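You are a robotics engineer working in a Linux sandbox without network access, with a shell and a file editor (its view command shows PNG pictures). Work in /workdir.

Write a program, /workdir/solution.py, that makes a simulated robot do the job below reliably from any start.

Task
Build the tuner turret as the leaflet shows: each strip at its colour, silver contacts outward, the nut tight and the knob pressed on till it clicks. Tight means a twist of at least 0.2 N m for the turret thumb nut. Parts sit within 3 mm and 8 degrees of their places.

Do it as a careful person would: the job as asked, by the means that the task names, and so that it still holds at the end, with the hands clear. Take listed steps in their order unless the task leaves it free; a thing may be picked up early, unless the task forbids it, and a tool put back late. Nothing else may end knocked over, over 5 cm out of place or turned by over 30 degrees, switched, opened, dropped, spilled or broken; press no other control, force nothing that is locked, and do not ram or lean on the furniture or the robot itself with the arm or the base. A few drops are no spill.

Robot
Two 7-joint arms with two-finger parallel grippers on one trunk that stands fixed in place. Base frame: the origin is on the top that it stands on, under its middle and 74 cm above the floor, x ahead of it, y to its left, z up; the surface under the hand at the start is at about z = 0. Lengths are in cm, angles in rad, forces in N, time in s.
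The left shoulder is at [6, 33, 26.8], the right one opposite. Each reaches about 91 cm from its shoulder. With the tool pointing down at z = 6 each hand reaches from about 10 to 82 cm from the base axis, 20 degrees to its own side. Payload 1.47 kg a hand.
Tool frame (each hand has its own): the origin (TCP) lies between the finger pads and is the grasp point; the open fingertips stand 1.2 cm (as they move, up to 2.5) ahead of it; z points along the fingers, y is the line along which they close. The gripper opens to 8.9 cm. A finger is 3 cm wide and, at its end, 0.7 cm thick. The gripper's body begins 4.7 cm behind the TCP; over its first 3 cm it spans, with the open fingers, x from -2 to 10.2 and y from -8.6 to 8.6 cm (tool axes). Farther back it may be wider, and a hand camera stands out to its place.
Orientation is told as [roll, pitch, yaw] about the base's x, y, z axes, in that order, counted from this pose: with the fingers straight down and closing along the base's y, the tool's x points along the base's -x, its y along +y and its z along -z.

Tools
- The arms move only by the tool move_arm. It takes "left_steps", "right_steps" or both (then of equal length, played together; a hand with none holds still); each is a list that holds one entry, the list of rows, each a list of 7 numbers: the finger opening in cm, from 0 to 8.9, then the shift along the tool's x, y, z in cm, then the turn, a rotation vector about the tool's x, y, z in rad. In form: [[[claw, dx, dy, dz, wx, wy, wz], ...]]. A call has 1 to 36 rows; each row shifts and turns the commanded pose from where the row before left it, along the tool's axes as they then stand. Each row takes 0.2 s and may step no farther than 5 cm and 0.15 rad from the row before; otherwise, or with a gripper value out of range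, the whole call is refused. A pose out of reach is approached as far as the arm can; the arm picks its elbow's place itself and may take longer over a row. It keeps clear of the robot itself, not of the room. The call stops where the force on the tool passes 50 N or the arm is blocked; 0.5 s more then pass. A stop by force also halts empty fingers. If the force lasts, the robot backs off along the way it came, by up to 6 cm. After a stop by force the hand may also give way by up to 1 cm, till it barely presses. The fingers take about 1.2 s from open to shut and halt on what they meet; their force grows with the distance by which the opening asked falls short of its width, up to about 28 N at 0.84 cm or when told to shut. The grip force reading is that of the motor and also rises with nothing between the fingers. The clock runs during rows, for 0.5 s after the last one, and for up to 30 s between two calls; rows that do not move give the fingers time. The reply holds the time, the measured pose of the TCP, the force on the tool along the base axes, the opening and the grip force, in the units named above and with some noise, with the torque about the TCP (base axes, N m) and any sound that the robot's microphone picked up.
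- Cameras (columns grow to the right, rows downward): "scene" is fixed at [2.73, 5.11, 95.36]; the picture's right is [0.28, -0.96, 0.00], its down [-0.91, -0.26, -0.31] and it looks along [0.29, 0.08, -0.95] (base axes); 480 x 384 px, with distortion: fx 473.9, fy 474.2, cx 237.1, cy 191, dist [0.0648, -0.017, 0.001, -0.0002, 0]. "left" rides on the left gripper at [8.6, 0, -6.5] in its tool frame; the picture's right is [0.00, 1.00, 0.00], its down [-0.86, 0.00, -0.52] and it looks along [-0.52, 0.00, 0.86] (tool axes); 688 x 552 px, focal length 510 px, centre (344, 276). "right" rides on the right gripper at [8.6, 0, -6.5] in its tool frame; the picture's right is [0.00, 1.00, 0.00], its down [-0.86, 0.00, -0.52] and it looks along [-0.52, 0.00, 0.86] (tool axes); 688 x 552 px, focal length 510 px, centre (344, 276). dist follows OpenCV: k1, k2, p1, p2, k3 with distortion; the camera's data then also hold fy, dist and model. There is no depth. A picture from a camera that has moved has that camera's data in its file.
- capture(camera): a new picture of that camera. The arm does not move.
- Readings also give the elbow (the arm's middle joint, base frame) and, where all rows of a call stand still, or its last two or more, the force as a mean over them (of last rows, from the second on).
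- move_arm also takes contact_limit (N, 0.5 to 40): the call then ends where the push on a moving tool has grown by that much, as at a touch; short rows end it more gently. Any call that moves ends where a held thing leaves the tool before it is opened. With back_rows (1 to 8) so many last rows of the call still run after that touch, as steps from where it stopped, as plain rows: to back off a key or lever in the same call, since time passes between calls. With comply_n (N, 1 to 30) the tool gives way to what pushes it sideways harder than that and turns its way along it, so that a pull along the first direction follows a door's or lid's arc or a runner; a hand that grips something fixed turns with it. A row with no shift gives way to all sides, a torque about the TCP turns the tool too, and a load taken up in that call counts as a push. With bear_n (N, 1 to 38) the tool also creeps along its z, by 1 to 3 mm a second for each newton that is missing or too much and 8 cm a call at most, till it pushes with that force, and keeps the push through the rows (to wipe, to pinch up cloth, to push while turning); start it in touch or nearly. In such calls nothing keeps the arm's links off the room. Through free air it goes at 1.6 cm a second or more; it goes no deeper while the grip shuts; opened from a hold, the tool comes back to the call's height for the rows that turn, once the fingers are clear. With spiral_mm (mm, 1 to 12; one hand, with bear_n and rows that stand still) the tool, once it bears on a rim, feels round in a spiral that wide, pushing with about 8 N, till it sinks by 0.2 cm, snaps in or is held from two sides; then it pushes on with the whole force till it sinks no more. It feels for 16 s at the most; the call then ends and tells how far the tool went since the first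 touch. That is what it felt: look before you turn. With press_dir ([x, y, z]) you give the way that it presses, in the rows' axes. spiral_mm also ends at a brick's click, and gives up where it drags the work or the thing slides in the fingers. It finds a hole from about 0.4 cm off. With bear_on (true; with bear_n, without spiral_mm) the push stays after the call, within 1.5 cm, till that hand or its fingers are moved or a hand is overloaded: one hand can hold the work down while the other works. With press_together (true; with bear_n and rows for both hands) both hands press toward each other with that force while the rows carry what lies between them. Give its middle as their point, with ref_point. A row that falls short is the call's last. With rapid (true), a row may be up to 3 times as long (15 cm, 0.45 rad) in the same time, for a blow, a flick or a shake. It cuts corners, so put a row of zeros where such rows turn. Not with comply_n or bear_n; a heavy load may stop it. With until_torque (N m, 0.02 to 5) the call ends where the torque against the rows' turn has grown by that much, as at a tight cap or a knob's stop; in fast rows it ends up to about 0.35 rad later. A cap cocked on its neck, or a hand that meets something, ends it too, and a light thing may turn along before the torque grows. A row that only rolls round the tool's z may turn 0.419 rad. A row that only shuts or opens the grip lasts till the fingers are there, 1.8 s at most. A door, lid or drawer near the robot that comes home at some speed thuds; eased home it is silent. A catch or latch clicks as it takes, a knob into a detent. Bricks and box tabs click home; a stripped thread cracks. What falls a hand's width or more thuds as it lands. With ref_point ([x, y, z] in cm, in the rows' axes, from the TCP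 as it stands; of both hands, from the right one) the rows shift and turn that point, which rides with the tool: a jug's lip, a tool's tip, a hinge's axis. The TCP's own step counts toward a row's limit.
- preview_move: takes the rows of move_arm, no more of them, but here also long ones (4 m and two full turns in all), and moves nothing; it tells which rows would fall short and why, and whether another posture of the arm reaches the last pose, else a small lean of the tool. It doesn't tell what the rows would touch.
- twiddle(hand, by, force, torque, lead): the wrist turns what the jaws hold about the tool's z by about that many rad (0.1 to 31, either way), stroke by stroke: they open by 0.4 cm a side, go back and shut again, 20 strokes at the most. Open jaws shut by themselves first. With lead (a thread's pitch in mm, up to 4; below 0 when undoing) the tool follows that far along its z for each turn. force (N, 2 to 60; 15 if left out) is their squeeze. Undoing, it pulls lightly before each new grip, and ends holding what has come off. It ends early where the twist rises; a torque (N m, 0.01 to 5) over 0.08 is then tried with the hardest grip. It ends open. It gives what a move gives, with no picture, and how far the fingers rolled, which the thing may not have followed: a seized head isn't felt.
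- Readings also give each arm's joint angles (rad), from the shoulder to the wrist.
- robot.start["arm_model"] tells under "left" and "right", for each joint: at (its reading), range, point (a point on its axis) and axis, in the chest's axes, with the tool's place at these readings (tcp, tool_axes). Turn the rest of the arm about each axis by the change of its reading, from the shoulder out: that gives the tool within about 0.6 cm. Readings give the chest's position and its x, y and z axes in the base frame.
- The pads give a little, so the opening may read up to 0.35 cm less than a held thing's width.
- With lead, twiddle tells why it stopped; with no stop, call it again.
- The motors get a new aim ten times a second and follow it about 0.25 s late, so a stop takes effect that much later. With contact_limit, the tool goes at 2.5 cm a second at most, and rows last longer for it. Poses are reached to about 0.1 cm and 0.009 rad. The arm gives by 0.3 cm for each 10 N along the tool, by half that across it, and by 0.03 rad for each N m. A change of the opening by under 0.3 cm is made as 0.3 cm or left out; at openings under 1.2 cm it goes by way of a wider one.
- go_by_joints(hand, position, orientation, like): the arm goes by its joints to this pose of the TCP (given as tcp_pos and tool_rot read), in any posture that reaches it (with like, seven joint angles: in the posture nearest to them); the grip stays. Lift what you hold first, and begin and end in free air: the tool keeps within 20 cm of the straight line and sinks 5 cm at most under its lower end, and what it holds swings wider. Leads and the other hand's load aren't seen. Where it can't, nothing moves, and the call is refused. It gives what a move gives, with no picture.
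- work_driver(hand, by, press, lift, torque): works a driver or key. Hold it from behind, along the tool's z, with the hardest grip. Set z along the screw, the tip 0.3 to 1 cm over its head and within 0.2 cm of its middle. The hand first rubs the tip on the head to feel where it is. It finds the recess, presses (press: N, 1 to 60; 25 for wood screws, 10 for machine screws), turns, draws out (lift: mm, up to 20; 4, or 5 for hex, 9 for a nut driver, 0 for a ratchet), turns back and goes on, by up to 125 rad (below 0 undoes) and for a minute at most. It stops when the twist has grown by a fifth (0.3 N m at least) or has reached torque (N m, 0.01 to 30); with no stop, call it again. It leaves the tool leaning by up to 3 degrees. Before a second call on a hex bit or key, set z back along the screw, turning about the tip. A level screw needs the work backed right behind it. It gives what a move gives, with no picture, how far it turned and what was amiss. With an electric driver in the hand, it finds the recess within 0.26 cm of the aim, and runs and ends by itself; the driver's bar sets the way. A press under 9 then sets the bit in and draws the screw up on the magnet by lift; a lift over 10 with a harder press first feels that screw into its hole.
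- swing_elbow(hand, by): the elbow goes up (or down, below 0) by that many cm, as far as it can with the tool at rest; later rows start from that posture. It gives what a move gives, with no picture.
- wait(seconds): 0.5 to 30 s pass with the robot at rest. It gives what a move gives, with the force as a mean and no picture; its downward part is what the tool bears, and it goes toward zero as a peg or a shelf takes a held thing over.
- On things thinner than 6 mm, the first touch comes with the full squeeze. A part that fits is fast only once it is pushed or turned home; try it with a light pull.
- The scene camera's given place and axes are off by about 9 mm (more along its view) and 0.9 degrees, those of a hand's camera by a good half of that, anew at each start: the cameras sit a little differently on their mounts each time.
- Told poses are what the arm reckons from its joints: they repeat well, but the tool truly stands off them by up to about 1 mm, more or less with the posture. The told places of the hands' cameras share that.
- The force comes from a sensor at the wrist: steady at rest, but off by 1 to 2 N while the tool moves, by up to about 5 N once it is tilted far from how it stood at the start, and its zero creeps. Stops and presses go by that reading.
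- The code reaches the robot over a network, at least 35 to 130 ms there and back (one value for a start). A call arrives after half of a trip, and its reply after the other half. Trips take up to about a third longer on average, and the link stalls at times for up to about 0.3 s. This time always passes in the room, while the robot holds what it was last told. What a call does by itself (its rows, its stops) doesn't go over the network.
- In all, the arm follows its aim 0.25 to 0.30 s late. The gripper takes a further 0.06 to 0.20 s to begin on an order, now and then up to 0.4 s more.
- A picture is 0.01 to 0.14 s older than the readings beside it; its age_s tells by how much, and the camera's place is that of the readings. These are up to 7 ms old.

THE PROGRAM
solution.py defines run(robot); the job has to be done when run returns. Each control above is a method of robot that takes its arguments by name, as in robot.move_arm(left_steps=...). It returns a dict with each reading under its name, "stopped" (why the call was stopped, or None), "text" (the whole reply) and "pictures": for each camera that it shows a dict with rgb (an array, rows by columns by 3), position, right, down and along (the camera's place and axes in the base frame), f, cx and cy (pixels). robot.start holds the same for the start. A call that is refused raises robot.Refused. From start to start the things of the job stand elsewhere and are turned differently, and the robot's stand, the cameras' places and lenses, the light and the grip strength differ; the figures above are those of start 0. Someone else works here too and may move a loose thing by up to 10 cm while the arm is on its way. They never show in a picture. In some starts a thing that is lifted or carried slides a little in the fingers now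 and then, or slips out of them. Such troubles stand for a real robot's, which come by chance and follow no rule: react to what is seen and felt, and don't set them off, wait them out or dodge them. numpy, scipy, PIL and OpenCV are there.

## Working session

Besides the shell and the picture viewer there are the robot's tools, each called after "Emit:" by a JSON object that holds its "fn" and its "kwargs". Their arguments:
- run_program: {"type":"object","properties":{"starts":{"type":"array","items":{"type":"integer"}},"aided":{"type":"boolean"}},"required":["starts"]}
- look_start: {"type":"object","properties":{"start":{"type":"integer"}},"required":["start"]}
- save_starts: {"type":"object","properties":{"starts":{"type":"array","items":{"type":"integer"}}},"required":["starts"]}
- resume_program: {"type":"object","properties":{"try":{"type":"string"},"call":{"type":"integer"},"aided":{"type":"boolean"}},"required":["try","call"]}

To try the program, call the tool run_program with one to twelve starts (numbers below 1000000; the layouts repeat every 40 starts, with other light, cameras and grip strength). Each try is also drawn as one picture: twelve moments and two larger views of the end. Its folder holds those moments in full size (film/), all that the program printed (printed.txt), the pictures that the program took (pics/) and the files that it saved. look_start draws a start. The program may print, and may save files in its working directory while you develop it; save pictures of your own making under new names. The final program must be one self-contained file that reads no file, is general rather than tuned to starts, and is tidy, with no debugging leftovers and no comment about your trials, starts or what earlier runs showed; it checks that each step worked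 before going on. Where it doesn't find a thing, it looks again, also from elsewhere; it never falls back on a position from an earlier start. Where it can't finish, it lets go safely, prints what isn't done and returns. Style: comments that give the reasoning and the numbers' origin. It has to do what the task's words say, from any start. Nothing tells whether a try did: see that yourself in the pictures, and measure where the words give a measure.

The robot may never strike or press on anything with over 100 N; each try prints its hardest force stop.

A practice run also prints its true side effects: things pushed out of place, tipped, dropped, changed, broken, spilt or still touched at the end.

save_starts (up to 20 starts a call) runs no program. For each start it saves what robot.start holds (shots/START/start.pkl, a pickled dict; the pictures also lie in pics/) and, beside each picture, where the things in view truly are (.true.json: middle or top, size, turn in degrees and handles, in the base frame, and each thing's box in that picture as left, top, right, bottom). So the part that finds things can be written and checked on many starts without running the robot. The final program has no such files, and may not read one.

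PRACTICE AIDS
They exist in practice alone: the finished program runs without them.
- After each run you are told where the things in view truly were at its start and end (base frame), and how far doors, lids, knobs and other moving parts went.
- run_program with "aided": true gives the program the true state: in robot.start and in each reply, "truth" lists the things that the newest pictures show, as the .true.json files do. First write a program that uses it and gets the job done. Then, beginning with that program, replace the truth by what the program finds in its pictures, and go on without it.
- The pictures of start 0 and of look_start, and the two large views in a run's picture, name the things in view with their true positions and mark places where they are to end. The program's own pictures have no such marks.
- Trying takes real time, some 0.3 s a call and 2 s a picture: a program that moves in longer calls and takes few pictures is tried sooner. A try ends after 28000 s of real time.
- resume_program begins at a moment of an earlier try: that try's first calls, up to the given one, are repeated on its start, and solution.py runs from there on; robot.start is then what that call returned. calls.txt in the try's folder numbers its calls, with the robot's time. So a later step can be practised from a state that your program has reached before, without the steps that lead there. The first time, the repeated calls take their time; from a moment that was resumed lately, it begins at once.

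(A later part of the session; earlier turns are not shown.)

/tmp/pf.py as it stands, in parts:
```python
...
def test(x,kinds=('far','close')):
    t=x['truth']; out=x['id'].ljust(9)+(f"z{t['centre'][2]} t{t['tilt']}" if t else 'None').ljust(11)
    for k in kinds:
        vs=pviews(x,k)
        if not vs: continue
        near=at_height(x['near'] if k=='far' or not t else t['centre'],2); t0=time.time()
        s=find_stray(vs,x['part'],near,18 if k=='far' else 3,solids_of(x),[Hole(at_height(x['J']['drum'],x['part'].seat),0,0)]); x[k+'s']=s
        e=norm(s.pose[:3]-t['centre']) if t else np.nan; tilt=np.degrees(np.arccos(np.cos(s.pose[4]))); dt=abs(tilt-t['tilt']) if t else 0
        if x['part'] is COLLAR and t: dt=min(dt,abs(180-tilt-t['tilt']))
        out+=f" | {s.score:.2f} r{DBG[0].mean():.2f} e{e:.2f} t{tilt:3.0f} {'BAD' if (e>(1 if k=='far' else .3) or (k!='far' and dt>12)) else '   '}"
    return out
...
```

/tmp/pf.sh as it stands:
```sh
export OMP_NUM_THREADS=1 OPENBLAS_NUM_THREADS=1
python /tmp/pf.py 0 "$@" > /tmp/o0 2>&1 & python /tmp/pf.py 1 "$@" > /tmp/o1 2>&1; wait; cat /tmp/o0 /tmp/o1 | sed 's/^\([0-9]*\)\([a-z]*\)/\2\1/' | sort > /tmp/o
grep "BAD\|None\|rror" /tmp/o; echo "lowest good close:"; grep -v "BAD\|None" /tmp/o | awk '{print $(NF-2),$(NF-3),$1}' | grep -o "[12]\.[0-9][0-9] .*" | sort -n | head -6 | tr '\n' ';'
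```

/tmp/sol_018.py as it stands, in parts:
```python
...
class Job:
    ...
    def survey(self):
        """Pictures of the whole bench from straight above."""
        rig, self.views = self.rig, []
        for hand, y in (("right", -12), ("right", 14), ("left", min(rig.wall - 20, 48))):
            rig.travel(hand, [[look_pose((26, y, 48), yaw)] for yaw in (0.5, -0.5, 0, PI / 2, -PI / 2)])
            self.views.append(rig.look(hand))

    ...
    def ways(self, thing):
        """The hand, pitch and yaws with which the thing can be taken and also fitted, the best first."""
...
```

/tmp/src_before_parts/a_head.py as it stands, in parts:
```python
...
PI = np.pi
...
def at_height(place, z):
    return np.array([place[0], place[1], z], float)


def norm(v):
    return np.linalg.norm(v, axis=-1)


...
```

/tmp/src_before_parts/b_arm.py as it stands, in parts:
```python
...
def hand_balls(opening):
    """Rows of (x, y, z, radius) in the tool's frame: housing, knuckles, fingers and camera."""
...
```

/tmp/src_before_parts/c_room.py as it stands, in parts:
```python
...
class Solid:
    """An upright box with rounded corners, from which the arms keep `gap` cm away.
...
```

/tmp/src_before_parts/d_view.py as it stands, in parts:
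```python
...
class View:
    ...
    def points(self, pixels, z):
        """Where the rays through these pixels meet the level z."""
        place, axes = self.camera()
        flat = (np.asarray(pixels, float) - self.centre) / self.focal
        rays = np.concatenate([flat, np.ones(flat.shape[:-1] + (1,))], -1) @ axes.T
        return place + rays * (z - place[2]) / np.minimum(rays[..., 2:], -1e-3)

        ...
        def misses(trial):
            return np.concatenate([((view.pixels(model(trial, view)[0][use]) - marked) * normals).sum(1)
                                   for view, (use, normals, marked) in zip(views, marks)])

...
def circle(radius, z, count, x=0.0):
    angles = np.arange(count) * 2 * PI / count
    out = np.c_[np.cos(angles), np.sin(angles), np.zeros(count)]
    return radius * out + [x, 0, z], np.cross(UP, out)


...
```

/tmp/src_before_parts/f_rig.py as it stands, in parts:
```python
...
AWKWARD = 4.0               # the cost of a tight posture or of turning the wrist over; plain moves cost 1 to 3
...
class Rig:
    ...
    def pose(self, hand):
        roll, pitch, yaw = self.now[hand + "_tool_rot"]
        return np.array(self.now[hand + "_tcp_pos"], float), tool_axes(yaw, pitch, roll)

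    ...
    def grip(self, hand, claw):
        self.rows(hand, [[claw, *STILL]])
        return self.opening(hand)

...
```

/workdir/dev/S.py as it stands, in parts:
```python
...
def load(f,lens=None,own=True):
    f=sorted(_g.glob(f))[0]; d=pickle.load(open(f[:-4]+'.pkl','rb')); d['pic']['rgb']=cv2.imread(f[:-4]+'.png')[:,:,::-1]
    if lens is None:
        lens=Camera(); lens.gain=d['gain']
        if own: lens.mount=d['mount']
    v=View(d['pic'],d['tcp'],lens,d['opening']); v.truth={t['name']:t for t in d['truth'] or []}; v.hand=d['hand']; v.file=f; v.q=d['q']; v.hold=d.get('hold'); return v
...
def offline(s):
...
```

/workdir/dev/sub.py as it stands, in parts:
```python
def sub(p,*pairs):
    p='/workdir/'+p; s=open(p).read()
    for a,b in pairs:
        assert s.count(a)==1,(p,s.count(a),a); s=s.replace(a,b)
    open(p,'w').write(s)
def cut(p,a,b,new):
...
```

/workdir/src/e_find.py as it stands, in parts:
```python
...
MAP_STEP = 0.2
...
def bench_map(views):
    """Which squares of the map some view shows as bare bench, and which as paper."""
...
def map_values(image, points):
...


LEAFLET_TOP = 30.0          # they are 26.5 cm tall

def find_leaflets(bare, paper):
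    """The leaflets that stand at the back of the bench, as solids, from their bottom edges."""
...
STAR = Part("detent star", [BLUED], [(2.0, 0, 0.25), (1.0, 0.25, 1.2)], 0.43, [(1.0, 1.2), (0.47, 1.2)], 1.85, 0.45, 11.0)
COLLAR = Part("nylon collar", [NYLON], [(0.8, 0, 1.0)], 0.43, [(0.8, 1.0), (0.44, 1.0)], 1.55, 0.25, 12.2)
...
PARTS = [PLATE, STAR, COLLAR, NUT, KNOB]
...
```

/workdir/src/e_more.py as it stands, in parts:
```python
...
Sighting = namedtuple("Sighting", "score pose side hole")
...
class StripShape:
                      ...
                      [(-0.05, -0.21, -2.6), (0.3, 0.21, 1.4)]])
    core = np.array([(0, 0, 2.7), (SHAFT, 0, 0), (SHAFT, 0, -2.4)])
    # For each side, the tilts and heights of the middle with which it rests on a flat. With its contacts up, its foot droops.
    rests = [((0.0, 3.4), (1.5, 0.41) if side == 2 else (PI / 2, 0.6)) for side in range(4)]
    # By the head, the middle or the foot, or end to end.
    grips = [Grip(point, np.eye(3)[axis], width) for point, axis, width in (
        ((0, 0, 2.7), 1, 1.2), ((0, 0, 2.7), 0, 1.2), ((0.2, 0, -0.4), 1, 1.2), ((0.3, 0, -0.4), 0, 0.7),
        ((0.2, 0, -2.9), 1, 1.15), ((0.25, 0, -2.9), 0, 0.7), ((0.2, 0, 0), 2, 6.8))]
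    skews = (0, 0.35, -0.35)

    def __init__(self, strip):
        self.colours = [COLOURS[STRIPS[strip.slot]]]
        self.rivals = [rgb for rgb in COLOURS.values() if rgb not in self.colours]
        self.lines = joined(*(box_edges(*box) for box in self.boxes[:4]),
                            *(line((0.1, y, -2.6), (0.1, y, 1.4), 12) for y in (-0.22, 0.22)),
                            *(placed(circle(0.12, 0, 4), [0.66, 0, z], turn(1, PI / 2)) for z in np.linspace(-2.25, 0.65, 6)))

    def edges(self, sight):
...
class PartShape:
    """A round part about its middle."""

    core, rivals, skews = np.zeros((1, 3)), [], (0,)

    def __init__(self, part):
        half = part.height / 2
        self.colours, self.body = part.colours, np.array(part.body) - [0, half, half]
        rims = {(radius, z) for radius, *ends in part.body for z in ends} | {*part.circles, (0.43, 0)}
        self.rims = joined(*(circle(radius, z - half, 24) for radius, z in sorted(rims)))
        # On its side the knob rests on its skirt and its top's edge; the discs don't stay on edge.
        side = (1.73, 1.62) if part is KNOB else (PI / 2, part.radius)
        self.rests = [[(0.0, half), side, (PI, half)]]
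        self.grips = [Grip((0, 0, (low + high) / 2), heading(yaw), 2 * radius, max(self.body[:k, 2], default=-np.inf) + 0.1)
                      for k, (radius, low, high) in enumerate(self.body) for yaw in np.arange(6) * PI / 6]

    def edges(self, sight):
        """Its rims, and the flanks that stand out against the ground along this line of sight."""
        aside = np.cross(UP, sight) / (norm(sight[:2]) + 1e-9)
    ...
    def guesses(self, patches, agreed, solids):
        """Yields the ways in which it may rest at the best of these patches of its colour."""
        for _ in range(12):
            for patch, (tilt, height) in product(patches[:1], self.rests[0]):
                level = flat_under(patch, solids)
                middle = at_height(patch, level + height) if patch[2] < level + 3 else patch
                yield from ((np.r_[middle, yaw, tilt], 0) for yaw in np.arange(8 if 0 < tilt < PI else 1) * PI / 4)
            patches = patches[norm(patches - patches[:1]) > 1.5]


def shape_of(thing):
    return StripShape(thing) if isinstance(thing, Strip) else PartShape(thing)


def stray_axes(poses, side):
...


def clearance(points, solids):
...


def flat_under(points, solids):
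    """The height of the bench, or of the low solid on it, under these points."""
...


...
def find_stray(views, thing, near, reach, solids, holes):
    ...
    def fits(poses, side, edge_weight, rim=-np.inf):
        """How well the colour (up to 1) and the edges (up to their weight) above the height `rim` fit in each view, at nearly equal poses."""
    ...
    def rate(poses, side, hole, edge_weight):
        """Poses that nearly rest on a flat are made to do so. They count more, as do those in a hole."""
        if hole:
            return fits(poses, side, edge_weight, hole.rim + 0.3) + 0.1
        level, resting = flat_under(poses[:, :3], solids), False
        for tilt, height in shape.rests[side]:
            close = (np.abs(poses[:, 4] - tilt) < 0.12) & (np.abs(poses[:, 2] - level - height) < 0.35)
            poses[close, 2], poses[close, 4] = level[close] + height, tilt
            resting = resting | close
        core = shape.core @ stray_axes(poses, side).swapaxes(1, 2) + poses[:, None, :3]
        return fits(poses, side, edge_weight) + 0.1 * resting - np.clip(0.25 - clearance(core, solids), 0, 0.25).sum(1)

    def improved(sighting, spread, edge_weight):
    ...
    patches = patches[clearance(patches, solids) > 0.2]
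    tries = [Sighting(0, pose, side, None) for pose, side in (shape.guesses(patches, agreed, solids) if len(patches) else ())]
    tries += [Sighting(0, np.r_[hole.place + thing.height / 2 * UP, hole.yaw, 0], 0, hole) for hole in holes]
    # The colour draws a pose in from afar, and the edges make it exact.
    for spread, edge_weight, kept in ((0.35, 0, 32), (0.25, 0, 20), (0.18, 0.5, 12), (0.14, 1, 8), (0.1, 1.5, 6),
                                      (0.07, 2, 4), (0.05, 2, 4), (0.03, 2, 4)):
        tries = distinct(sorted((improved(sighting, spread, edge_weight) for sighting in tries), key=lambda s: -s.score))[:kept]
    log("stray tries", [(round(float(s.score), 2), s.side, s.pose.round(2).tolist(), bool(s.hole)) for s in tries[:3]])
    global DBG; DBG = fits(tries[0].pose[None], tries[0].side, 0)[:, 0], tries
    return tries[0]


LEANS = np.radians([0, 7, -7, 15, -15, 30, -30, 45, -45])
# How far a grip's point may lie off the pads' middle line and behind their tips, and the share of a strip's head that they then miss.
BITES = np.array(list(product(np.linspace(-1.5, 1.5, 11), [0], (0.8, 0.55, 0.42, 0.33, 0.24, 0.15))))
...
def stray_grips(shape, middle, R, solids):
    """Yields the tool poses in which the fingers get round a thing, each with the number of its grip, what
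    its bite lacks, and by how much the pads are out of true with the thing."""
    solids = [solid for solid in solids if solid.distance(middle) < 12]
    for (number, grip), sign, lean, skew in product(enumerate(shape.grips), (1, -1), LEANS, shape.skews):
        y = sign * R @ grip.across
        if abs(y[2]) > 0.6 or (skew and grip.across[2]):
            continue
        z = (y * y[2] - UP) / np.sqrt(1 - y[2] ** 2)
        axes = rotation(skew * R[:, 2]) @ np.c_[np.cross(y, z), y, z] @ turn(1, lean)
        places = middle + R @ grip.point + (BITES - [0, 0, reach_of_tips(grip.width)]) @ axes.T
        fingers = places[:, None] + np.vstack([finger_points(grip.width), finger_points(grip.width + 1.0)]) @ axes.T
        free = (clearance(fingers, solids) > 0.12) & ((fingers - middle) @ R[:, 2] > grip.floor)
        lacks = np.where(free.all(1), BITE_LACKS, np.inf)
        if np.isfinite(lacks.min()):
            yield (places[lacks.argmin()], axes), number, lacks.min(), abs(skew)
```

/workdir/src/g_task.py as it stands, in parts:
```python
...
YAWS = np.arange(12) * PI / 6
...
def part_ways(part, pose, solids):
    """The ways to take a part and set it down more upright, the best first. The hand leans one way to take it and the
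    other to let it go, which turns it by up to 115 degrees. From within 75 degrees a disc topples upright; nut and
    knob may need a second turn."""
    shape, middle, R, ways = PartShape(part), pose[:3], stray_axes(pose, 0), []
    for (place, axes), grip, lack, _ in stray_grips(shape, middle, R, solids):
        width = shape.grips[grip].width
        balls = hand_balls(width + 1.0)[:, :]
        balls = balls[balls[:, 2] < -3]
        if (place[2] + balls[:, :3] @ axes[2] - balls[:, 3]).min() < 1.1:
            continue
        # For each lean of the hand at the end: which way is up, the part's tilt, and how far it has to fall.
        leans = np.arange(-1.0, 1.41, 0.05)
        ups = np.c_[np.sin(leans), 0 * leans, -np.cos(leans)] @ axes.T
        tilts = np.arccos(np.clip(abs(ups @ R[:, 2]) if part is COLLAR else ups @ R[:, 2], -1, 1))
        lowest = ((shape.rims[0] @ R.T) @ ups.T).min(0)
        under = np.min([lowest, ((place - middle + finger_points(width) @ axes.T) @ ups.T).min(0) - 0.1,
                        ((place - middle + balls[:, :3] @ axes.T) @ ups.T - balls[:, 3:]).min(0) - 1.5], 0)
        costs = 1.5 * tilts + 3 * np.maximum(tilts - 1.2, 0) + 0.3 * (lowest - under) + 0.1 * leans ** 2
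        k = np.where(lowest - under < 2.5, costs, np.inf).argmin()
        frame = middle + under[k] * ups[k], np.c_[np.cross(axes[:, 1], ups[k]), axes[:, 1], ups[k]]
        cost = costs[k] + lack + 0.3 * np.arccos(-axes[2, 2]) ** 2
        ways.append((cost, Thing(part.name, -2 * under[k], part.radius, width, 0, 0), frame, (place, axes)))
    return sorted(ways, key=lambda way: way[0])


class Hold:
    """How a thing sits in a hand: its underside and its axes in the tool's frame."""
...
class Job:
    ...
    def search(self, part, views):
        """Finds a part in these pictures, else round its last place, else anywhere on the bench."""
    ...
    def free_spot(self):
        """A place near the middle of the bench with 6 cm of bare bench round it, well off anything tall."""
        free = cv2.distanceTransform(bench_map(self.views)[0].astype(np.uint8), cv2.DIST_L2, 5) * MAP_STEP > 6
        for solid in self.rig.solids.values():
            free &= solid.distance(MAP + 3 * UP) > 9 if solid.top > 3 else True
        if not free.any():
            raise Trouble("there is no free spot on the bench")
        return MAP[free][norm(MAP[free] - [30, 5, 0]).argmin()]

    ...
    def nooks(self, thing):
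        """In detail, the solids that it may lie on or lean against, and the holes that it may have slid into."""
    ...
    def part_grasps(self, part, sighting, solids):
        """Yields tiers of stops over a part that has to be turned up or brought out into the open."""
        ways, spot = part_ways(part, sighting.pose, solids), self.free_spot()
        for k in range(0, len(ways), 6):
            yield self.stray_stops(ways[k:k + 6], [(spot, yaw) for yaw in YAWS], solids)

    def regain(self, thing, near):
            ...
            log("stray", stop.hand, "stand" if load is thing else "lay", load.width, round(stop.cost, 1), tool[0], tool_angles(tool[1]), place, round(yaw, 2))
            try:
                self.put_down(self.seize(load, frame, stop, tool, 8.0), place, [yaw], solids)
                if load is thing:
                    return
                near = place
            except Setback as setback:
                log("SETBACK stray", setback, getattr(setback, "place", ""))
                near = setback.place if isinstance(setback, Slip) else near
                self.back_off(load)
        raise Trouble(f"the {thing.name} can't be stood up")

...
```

```bash
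cd /workdir && python - <<'E'
exec(open('dev/sub.py').read())
sub('src/e_more.py',('''        rims = {(radius, z) for radius, *ends in part.body for z in ends} | {*part.circles, (0.43, 0)}
''','''        rims = {(part.radius, z) for z in part.body[0][1:]} | {*part.circles, (0.43, 0)}
'''),('''        return fits(poses, side, edge_weight) + 0.1 * resting - np.clip(0.25 - clearance(core, solids), 0, 0.25).sum(1)
''','''        sunk = np.clip(0.25 - clearance(core, solids), 0, 0.25).sum(1)
        missed = sum(norm(poses[:, :3] - miss) < 1 for miss in thing.misses)
        return fits(poses, side, edge_weight) + 0.1 * resting - sunk - 0.2 * missed
'''),('''They count more, as do those in a hole."""''','''They count more, as do those in a hole; those
        inside a solid or where the fingers found nothing count less."""'''))
cut('src/e_more.py','''        """Yields the ways in which it may rest''','def shape_of','''        """Yields the ways in which it may rest at the best patches of its colour on the bench, and at the best elsewhere."""
        levels = flat_under(patches, solids)
        low = (levels == 0) & (patches[:, 2] < 3)
        for group in (np.c_[patches, levels][low], np.c_[patches, levels][~low]):
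            for _ in range(6):
                for (*patch, level), (tilt, height) in product(group[:1], self.rests[0]):
                    middle = at_height(patch, level + height) if patch[2] < level + 3 else patch
                    yield from ((np.r_[middle, yaw, tilt], 0) for yaw in np.arange(8 if 0 < tilt < PI else 1) * PI / 4)
                group = group[norm(group - group[:1]) > 1.5]


''')
sub('src/g_task.py',('''        lowest = ((shape.rims[0] @ R.T) @ ups.T).min(0)
''','''        lowest = ((hull @ R.T) @ ups.T).min(0)
'''),('''stray_axes(pose, 0), []
''','''stray_axes(pose, 0), []
    hull = np.vstack([circle(radius, z, 24)[0] for radius, *ends in shape.body for z in ends])
'''),('hand_balls(width + 1.0)[:, :]','hand_balls(width + 1.0)'),
('''                near = setback.place if isinstance(setback, Slip) else near
''','''                if isinstance(setback, Slip):
                    near = setback.place
                else:
                    thing.misses.append(near)
'''))
sub('src/e_more.py',('''for yaw in np.arange(6) * PI / 6]
''','''for yaw in np.arange(6) * PI / 6]
        if part is STAR:                    # the pads meet the tips of its teeth
            self.grips[:6] = [grip._replace(width=4.3) for grip in self.grips[:6]]
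'''))
E
time bash /tmp/pf.sh
```

```text
collar1  z0.7 t90    | 1.39 r0.24 e27.41 t 90 BAD | 2.09 r0.51 e0.11 t 90    
collar10 z8.7 t90    | 1.48 r0.37 e7.78 t180 BAD | 1.45 r0.22 e1.53 t 91 BAD
knob10   None        | 2.03 r0.49 enan t  0     | 2.12 r0.55 enan t  0    
knob11   None        | 1.65 r0.55 enan t 99     | 1.50 r0.55 enan t 99    
knob12   None        | 1.32 r0.18 enan t110     | 0.97 r0.12 enan t 87    
knob3    None        | 1.37 r0.24 enan t 99     | 1.06 r0.17 enan t 97    
knob5    None        | 2.16 r0.77 enan t180     | 1.12 r0.20 enan t 93    
knob6    None        | 1.37 r0.29 enan t  3     | 1.30 r0.23 enan t 99    
knob8    None        | 1.44 r0.37 enan t  0     | 1.90 r0.55 enan t  0    
knob9    None        | 2.22 r0.74 enan t180     | 2.29 r0.77 enan t180    
nut10    z1.3 t90    | 1.36 r0.34 e33.45 t 90 BAD | 1.85 r0.70 e0.17 t 90    
nut3     z1.3 t90    | 1.29 r0.20 e32.47 t180 BAD | 1.87 r0.53 e0.07 t 90    
nut4     z0.9 t21    | 1.99 r0.56 e0.30 t  0     | 1.85 r0.56 e0.31 t  0 BAD
nut7     z0.7 t180   | 1.39 r0.35 e29.21 t180 BAD | 2.27 r0.53 e0.11 t180    
nut8     z-72.7 t90  | 1.39 r0.32 e125.57 t 90 BAD
nut9     None        | 2.24 r0.50 enan t180     | 0.10 r-0.00 enan t  0    
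plate10  z8.7 t0     | 1.26 r0.21 e4.27 t  0 BAD | 1.22 r0.22 e3.99 t  0 BAD
plate4   z0.7 t180   | 1.46 r0.59 e3.34 t 90 BAD | 2.58 r0.78 e0.03 t180    
star10   z1.5 t28    | 1.43 r0.32 e0.99 t180     | 1.49 r0.50 e0.96 t180 BAD
star7    z8.6 t0     | 1.48 r0.50 e0.13 t  2     | 1.24 r0.39 e6.19 t 90 BAD
lowest good close:
1.35 star4;1.55 star8;1.56 star9;1.64 star5;1.74 plate7;1.91 star1;
real	3m23.831s
user	6m6.673s
sys	0m30.863s
```

```bash
cd /workdir && python - <<'E'
exec(open('dev/sub.py').read())
sub('src/e_more.py',('''    global DBG; DBG = fits(tries[0].pose[None], tries[0].side, 0)[:, 0], tries
''',''))
sub('src/e_find.py',('''LEAFLET_TOP = 30.0 ''','''class Litter:
    """As a solid: all the small things on the bench, and whatever may lie where it wasn't seen to be bare."""

    gap = 0.0

    def __init__(self, views):
        self.room = cv2.distanceTransform(bench_map(views)[0].astype(np.uint8), cv2.DIST_L2, 5) * MAP_STEP

    def distance(self, points):
        return np.hypot(map_values(self.room, points), np.maximum(points[..., 2] - 3.0, 0))


LEAFLET_TOP = 30.0 '''))
sub('src/g_task.py',('''        free = cv2.distanceTransform(bench_map(self.views)[0].astype(np.uint8), cv2.DIST_L2, 5) * MAP_STEP > 6
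''','''        free = Litter(self.views).room > 6
'''),('''        ways, spot = part_ways(part, sighting.pose, solids), self.free_spot()
''','''        ways, spot, litter = part_ways(part, sighting.pose, solids), self.free_spot(), Litter(self.views)
'''),('''[(spot, yaw) for yaw in YAWS], solids)''','''[(spot, yaw) for yaw in YAWS], solids + [litter])'''))
E
sed -i "s/ r{DBG\[0\].mean():.2f}//" /tmp/pf.py
cat > /tmp/g.py <<'E'
exec(open('/tmp/pd.py').read())
import time
rng=np.random.default_rng(int(sys.argv[1]))
for d in sorted(_g.glob('/workdir/runs/037*'))[int(sys.argv[1])::2]:
    s=int(d.split('start')[1]); job=offline(s); rig=job.rig; job.sockets=pickle.load(open(d+'/job.pkl','rb'))['sockets']
    job.views=[load(f) for f in sorted(_g.glob(d+'/v*survey.png'))]
    rig.solids.update({f'l{k}':x for k,x in enumerate(find_leaflets(*bench_map(job.views)))},base=Solid(job.drum,1.4,half=(6.8,6.8),yaw=job.drum[2]))
    for p in PARTS:
        if p.place is None: job.search(p,job.views)
    for k,p in enumerate(PARTS):
        job.done=job.strips+PARTS[:k]; solids,_=job.nooks(p); o=f"{s:2} {p.name.split()[-1]:6} {p.place[:2].round()}".ljust(24)
        for tilt,h in shape_of(p).rests[0][1:]:
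            if (k<2 and tilt<PI) or (p is COLLAR and tilt==PI): continue
            t0=time.time(); st=[]
            for tier in job.part_grasps(p,Sighting(2,np.r_[p.place[:2],h,rng.uniform(0,7),tilt],0,None),solids):
                st+=tier
                if st and min(x.cost for x in st)<AWKWARD: break
            if not st: o+=f" | t{np.degrees(tilt):.0f} NONE"; continue
            b=min(st,key=lambda x:x.cost); load_,frame,tool,_,_=b.choice; up=frame[1][:,2]
            o+=f" | t{np.degrees(tilt):.0f} {b.hand[0]} c{b.cost:.1f} w{load_.width:.1f} pick{np.degrees(np.arcsin(tool[1][2,0])):.0f} rel{np.degrees(np.arcsin(tool[1][:,0]@up)):.0f} h{load_.height/2:.1f} {time.time()-t0:.0f}s"
        print(o,flush=True)
E
export OMP_NUM_THREADS=1 OPENBLAS_NUM_THREADS=1; time (timeout 500 python /tmp/g.py 0 > /tmp/o0 2>&1 & timeout 500 python /tmp/g.py 1 > /tmp/o1 2>&1; wait); cat /tmp/o0 /tmp/o1 | sort -k2,2
```

```text
 1 collar [5. 9.]        | t90 r c1.9 w1.6 pick-30 rel60 h2.0 4s
10 collar [ 28. -27.]    | t90 r c1.5 w1.6 pick-30 rel60 h2.0 8s
11 collar [40. 20.]      | t90 r c1.1 w1.6 pick-30 rel60 h2.0 7s
12 collar [ 8. 20.]      | t90 l c6.3 w1.6 pick45 rel-32 h1.6 10s
 1 knob   [ 12. -11.]    | t99 l c1.0 w3.8 pick45 rel-32 h2.4 9s | t180 r c4.0 w3.8 pick-30 rel74 h4.2 100s
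10 knob   [  6. -18.]    | t99 r c1.3 w3.8 pick45 rel-32 h2.4 5s | t180 r c4.4 w3.8 pick45 rel-46 h4.3 52s
 1 nut    [ 21. -13.]    | t90 l c1.0 w2.6 pick45 rel-34 h1.7 11s | t180 l c4.9 w2.6 pick-30 rel69 h3.5 137s
10 nut    [ 9. -5.]      | t90 r c6.0 w2.6 pick30 rel-34 h1.9 7s | t180 r c5.9 w2.6 pick45 rel-40 h3.2 37s
 1 plate  [  3. -10.]    | t180 r c4.3 w6.0 pick-30 rel77 h5.5 21s
10 plate  [ 24. -20.]    | t180 r c4.3 w6.0 pick45 rel-49 h5.4 122s
11 plate  [ 33. -13.]    | t180 l c3.3 w6.0 pick-30 rel77 h5.5 8s
12 plate  [32. -6.]      | t180 l c3.5 w6.0 pick-30 rel77 h5.5 8s
 1 star   [ 28. -11.]    | t180 l c4.2 w4.3 pick-30 rel72 h3.9 143s
10 star   [ 25. -10.]    | t180 r c4.7 w4.3 pick45 rel-46 h4.5 133s
11 star   [39.  8.]      | t180 r c3.5 w4.3 pick-30 rel72 h3.9 7s
12 star   [41. 10.]      | t180 r c4.7 w4.3 pick45 rel-46 h4.5 109s
real	8m20.008s
user	16m29.922s
sys	0m1.467s
```

```bash
cd /workdir && python - <<'E'
exec(open('dev/sub.py').read())
sub('src/e_more.py',('''LEANS = np.radians([0, 7, -7, 15, -15, 30, -30, 45, -45])
''',''),('''    skews = (0, 0.35, -0.35)
''','''    leans, skews = np.radians([0, 7, -7, 15, -15, 30, -30, 45, -45]), (0, 0.35, -0.35)
'''),('''    core, rivals, skews = np.zeros((1, 3)), [], (0,)
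''','''    core, rivals = np.zeros((1, 3)), []
    leans, skews = np.radians([0, 15, -15, 30, -30, -34, 45, 55, 60, 65]), (0,)
'''),('(1, -1), LEANS, shape.skews','(1, -1), shape.leans, shape.skews'))
sub('src/g_task.py',('''        costs = 1.5 * tilts + 3 * np.maximum(tilts - 1.2, 0) + 0.3 * (lowest - under) + 0.1 * leans ** 2
        k = np.where(lowest - under < 2.5, costs, np.inf).argmin()
''','''        costs = 1.5 * tilts + 8 * np.maximum(tilts - 1.15, 0) + 0.3 * (lowest - under) + 0.1 * leans ** 2
        k = np.where(lowest - under < 3.5, costs, np.inf).argmin()
'''),('np.arange(-1.0, 1.41, 0.05)','np.arange(-1.1, 1.5, 0.03)'),('''    return sorted(ways, key=lambda way: way[0])


class Hold''','''    ways.sort(key=lambda way: way[0])
    return [(cost - ways[0][0], *way) for cost, *way in ways if cost < ways[0][0] + AWKWARD]


class Hold'''))
E
sed -i 's/for k,p in enumerate(PARTS):/for k,p in enumerate(PARTS):\n        if p is COLLAR: continue/' /tmp/g.py
export OMP_NUM_THREADS=1 OPENBLAS_NUM_THREADS=1; time (timeout 240 python /tmp/g.py 0 > /tmp/o0 2>&1 & timeout 240 python /tmp/g.py 1 > /tmp/o1 2>&1; wait); cat /tmp/o0 /tmp/o1 | sort -k2,2
```

```text
 1 knob   [ 12. -11.]    | t99 r c0.6 w3.8 pick65 rel-32 h2.6 11s | t180 r c0.9 w3.8 pick-34 rel80 h5.5 3s
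 2 knob   [25.  8.]      | t99 r c0.0 w3.8 pick-34 rel64 h2.7 11s | t180 r c0.4 w3.8 pick-34 rel80 h5.5 6s
 3 knob   [ 16. -18.]    | t99 r c0.3 w2.8 pick-34 rel64 h1.0 8s | t180 r c0.7 w3.8 pick65 rel-49 h5.4 12s
 4 knob   [32. 13.]      | t99 l c0.3 w3.8 pick45 rel-32 h2.4 20s | t180 r c0.6 w3.8 pick-34 rel80 h5.5 5s
 5 knob   [ 20. -17.]    | t99 r c1.5 w2.8 pick-15 rel68 h1.5 2s | t180 r c0.0 w3.8 pick-34 rel80 h5.5 2s
 6 knob   [ 9. 17.]      | t99 r c0.1 w3.8 pick-34 rel64 h2.7 9s | t180 l c0.4 w3.8 pick-34 rel80 h5.5 6s
 7 knob   [12. -8.]      | t99 r c0.8 w2.8 pick-15 rel68 h1.5 8s | t180 r c0.0 w3.8 pick-34 rel80 h5.5 4s
10 knob   [  6. -18.]    | t99 r c2.3 w3.8 pick-0 rel64 h2.3 5s | t180 r c0.2 w3.8 pick65 rel-49 h5.4 6s
11 knob   [10.  1.]      | t99 r c0.6 w2.8 pick-34 rel64 h1.0 6s | t180 l c0.8 w3.8 pick65 rel-49 h5.4 8s
12 knob   [ 41. -16.]    | t99 r c0.8 w2.8 pick-15 rel68 h1.5 3s | t180 r c0.4 w3.8 pick-34 rel80 h5.5 5s
 1 nut    [ 21. -13.]    | t90 r c0.1 w2.6 pick60 rel-30 h1.5 8s | t180 r c0.3 w2.6 pick-34 rel73 h4.5 7s
 2 nut    [ 5. 22.]      | t90 l c0.8 w2.6 pick-34 rel56 h1.7 9s | t180 l c1.2 w2.6 pick-34 rel73 h4.5 8s
 3 nut    [ 22. -14.]    | t90 r c0.5 w2.6 pick-15 rel64 h1.9 3s | t180 l c0.6 w2.6 pick65 rel-44 h4.8 3s
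 4 nut    [14. 21.]      | t90 l c1.1 w2.6 pick15 rel-34 h1.7 10s | t180 r c1.0 w2.6 pick60 rel-46 h4.6 15s
 5 nut    [15. -2.]      | t90 r c0.2 w2.6 pick55 rel-34 h1.6 6s | t180 r c0.4 w2.6 pick-34 rel73 h4.5 7s
 6 nut    [23.  9.]      | t90 l c0.0 w2.6 pick65 rel-25 h1.6 14s | t180 l c0.0 w2.6 pick65 rel-44 h4.8 6s
 7 nut    [10.  6.]      | t90 r c1.6 w2.6 pick-15 rel-39 h2.5 7s | t180 r c0.5 w2.6 pick65 rel-44 h4.8 5s
10 nut    [ 9. -5.]      | t90 NONE | t180 r c1.5 w2.6 pick-34 rel73 h4.5 7s
11 nut    [13.  8.]      | t90 l c1.0 w2.6 pick0 rel-34 h1.5 7s | t180 r c0.8 w2.6 pick65 rel-44 h4.8 5s
12 nut    [ 22. -11.]    | t90 r c0.9 w2.6 pick-15 rel64 h1.9 2s | t180 r c0.1 w2.6 pick65 rel-44 h4.8 3s
 1 plate  [  3. -10.]    | t180 r c1.2 w6.0 pick-34 rel80 h6.0 2s
 2 plate  [35. 13.]      | t180 r c0.8 w6.0 pick-34 rel80 h6.0 5s
 3 plate  [ 34. -17.]    | t180 r c0.6 w6.0 pick60 rel-51 h6.2 23s
 4 plate  [38.  5.]      | t180 r c0.9 w6.0 pick-34 rel80 h6.0 5s
 5 plate  [ 23. -10.]    | t180 r c0.4 w6.0 pick-34 rel80 h6.0 4s
 6 plate  [38.  2.]      | t180 l c0.6 w6.0 pick-34 rel80 h6.0 4s
 7 plate  [ 28. -17.]    | t180 r c0.4 w6.0 pick-34 rel80 h6.0 4s
 9 plate  [25.  0.]      | t180 l c0.8 w6.0 pick-34 rel80 h6.0 6s
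10 plate  [ 24. -20.]    | t180 r c0.9 w6.0 pick60 rel-51 h6.2 26s
11 plate  [ 33. -13.]    | t180 l c0.7 w6.0 pick-34 rel80 h6.0 6s
12 plate  [32. -6.]      | t180 r c0.8 w6.0 pick-34 rel80 h6.0 7s
 1 star   [ 28. -11.]    | t180 r c0.8 w4.3 pick65 rel-48 h5.5 5s
 2 star   [44. 39.]      | t180 l c0.7 w4.3 pick-34 rel78 h5.5 4s
 3 star   [37. -6.]      | t180 r c0.9 w4.3 pick65 rel-48 h5.5 4s
 4 star   [20.  6.]      | t180 l c0.0 w4.3 pick65 rel-48 h5.5 10s
 5 star   [ 31. -14.]    | t180 r c0.0 w4.3 pick65 rel-48 h5.5 5s
 6 star   [41. 29.]      | t180 l c0.0 w4.3 pick-34 rel78 h5.5 6s
 7 star   [36. -8.]      | t180 r c0.0 w4.3 pick65 rel-48 h5.5 7s
 9 star   [40. -9.]      | t180 r c0.0 w4.3 pick65 rel-48 h5.5 7s
10 star   [ 25. -10.]    | t180 r c1.5 w4.3 pick60 rel-48 h5.5 19s
11 star   [39.  8.]      | t180 r c0.0 w4.3 pick65 rel-48 h5.5 7s
12 star   [41. 10.]      | t180 l c0.9 w4.3 pick65 rel-48 h5.5 4s
real	4m0.013s
user	7m54.978s
sys	0m1.013s
```

```bash
cd /workdir && ls && ls dev src && wc -l src/* && cat dev/x_pdrop.py && cat dev/x_drop.py && cat dev/x_pcollect.py
```

```text
dev
log.txt
pics
runs
shots
solution.py
src
start0
viz
dev:
S.py
__pycache__
build.py
carve.py
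carve2.py
crop.py
drops.sh
final.py
hooks.py
layouts.pkl
layouts.py
lib.py
m_drum.py
maps.py
mont.py
mount0R.pkl
par_drum.pkl
rep.sh
sub.py
tile.py
vis.py
vox.pkl
x_collect.py
x_drop.py
x_pcollect.py
x_pdrop.py
x_probe.py
x_stand.py
x_survey.py

src:
a_head.py
b_arm.py
c_room.py
d_view.py
e_find.py
e_more.py
f_rig.py
g_task.py
    66 src/a_head.py
   113 src/b_arm.py
   163 src/c_room.py
   216 src/d_view.py
   397 src/e_find.py
   263 src/e_more.py
   220 src/f_rig.py
   696 src/g_task.py
  2134 total
def run(robot):
    job=Job(robot); rig=job.rig; job.prepare()
    rng=np.random.default_rng(int(abs(sum(robot.start['right_tcp_pos']))*100+job.block[0]*1000))
    rise=rig.rise; fetch=job.fetch; left=[0]
    def dropping(part):
        h=rng.choice([rng.uniform(6,17),17.6],p=[0.4,0.6])
        def part_rise(hand):
            rig.rise=rise
            rig.glide(hand,rig.aim[hand][0]+2*rig.way_up,step=1.0); rig.glide(hand,rig.aim[hand][0]+(h-2)*rig.way_up); rig.way_up=UP
        rig.rise=part_rise
        try: hold=fetch(part)
        finally: rig.rise=rise
        left[0]-=1
        if left[0]==0: job.fetch=fetch
        hand=hold.hand; share=0
        if h>17.5:
            share=rng.uniform(0.1,1.0); go=rig.go
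            def part_go(hand,goal,pose):
                way=rig.space(hand).route(rig.joints(hand),goal)
                if way is None: return False
                q=way[0]+(way[1]-way[0])*share
                return go(hand,q,tool_pose(hand,q))
            rig.go=part_go
            try: job.carry(hold,*job.seats(part))
            finally: rig.go=go
        spot=hold.underside(rig.pose(hand)); del rig.holds[hand]
        rig.rows(hand,[[part.width+1,*(rng.normal(size=2)*0.15),0,*(rng.normal(size=3)*0.02)]])
        tag('drop'+part.name.split()[-1]); log('DROP',part.name,'h',round(h,1),round(share,2),spot)
        t=truth_of(part,{t['name']:t for t in rig.call('wait',seconds=1.0)['truth']})
        v=rig.look(hand); t=truth_of(part,TRUTH); log('LIES',t and (t['centre'],t['tilt']),'drum',job.drum)
        raise Slip(part,spot)
    pickle.dump(dict(block=job.block,sockets=job.sockets,drum=job.drum,wall=rig.wall),open('job.pkl','wb'))
    for thing in job.strips+PARTS:
        tag(thing.name)
        job.fetch=fetch
        if thing in PARTS: job.fetch=dropping; left[0]=1
        try:
            job.fit(thing); log('FITTED',thing.name,rig.now['time_s'])
            if thing is NUT: job.tighten()
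            if thing is KNOB: job.press_knob()
        except Trouble as e:
            log('TROUBLE',e); print(thing.name,e)
            for hold in list(rig.holds.values()): del rig.holds[hold.hand]
            rig.grip(rig.busy,4.0); rig.rise(rig.busy)
    job.withdraw()
def run(robot):
    job=Job(robot); rig=job.rig; job.prepare()
    rng=np.random.default_rng(int(abs(sum(robot.start['right_tcp_pos']))*100+job.block[0]*1000)); odd=rng.integers(3)
    rise=rig.rise; fetch=job.fetch
    def dropping(strip):
        job.fetch=fetch
        h=rng.choice([rng.uniform(5,17),17.6],p=[0.6,0.4])
        def part_rise(hand):
            rig.glide(hand,rig.aim[hand][0]+2*UP,step=1.0); rig.glide(hand,rig.aim[hand][0]+(h-2)*UP)
        rig.rise=part_rise
        try: hold=fetch(strip)
        finally: rig.rise=rise
        hand=hold.hand; share=0
        if h>17.5:
            share=rng.uniform(0.1,1.0); go=rig.go
            def part_go(hand,goal,pose):
                way=rig.space(hand).route(rig.joints(hand),goal)
                if way is None: return False
                q=way[0]+(way[1]-way[0])*share
                return go(hand,q,tool_pose(hand,q))
            rig.go=part_go
            try: job.carry(hold,*job.seats(strip))
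            finally: rig.go=go
        spot=hold.underside(rig.pose(hand)); del rig.holds[hand]
        rig.rows(hand,[[2.2,*(rng.normal(size=2)*0.15),0,*(rng.normal(size=3)*0.02)]])
        tag('drop'+STRIPS[strip.slot]); log('DROP',strip.name,'h',round(h,1),round(share,2),spot)
        raise Slip(strip,spot)
    pickle.dump(dict(block=job.block,sockets=job.sockets,drum=job.drum,wall=rig.wall),open('job.pkl','wb'))
    for strip in job.strips:
        tag(strip.name)
        if strip.slot%3==odd: job.fetch=dropping
        try: job.fit(strip); log('FITTED',strip.name,rig.now['time_s'])
        except Trouble as e:
            log('TROUBLE',e); print(strip.name,e)
            for hold in list(rig.holds.values()): del rig.holds[hold.hand]
            rig.grip(rig.busy,3.0); rig.rise(rig.busy)
def run(robot):
    job=Job(robot); rig=job.rig; job.prepare()
    rng=np.random.default_rng(int(abs(sum(robot.start['right_tcp_pos']))*100+job.block[0]*1000))
    out=dict(block=job.block,sockets=job.sockets,drum=job.drum,wall=rig.wall,drops=[])
    for part in PARTS:
        try:
            for _ in range(3):
                try: hold=job.fetch(part); break
                except Setback: job.back_off(part); job.search(part,[rig.look(rig.busy)])
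            else: continue
            hand=hold.hand; kind=rng.integers(3)
            spot=job.free_spot() if kind==0 else at_height(job.drum,0)+rng.uniform(3,8)*heading(rng.uniform(0,7))
            tilt=rng.uniform(0.5,1.3) if kind==0 else rng.uniform(0,0.6)
            for t in (tilt,tilt/2,0):
                ch={}
                for yaw in YAWS:
                    R=tool_axes(yaw,t); ch[yaw]=[(spot+21*UP-R@hold.offset,R)]
                if rig.travel([rig.stops([hand],ch)]): break
            spot=hold.underside(rig.pose(hand)); del rig.holds[hand]
            rig.rows(hand,[[part.width+1,*(rng.normal(size=2)*0.3),0,*(rng.normal(size=3)*0.03)]])
            name=part.name.split()[-1]; tag('drop'+name); TRUTH.clear(); n0=_N[0]
            for k in (0,4,8): job.look_at(at_height(spot,2),40,YAWS[k:k+3],0.4)
            t=truth_of(part,TRUTH); n1=_N[0]
            target=np.array(t['centre']) if t else at_height(spot,2)
            for k in (0,4,8): job.look_at(target,30,(YAWS+PI/3)[k:k+3],0.4)
            t=truth_of(part,TRUTH); log('LIES',name,spot,t and (t['centre'],t['tilt'],t['yaw']))
            out['drops'].append(dict(part=part.name,near=spot,far=(n0+1,n1),close=(n1+1,_N[0]),truth=t,others={p.name:p.place for p in PARTS if p is not part}))
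            if t: part.place=at_height(t['centre'],0)
            pickle.dump(out,open('job.pkl','wb'))
        except Trouble as e:
            log('TROUBLE',e); rig.holds.clear(); rig.grip(rig.busy,5.0); rig.rise(rig.busy)
```

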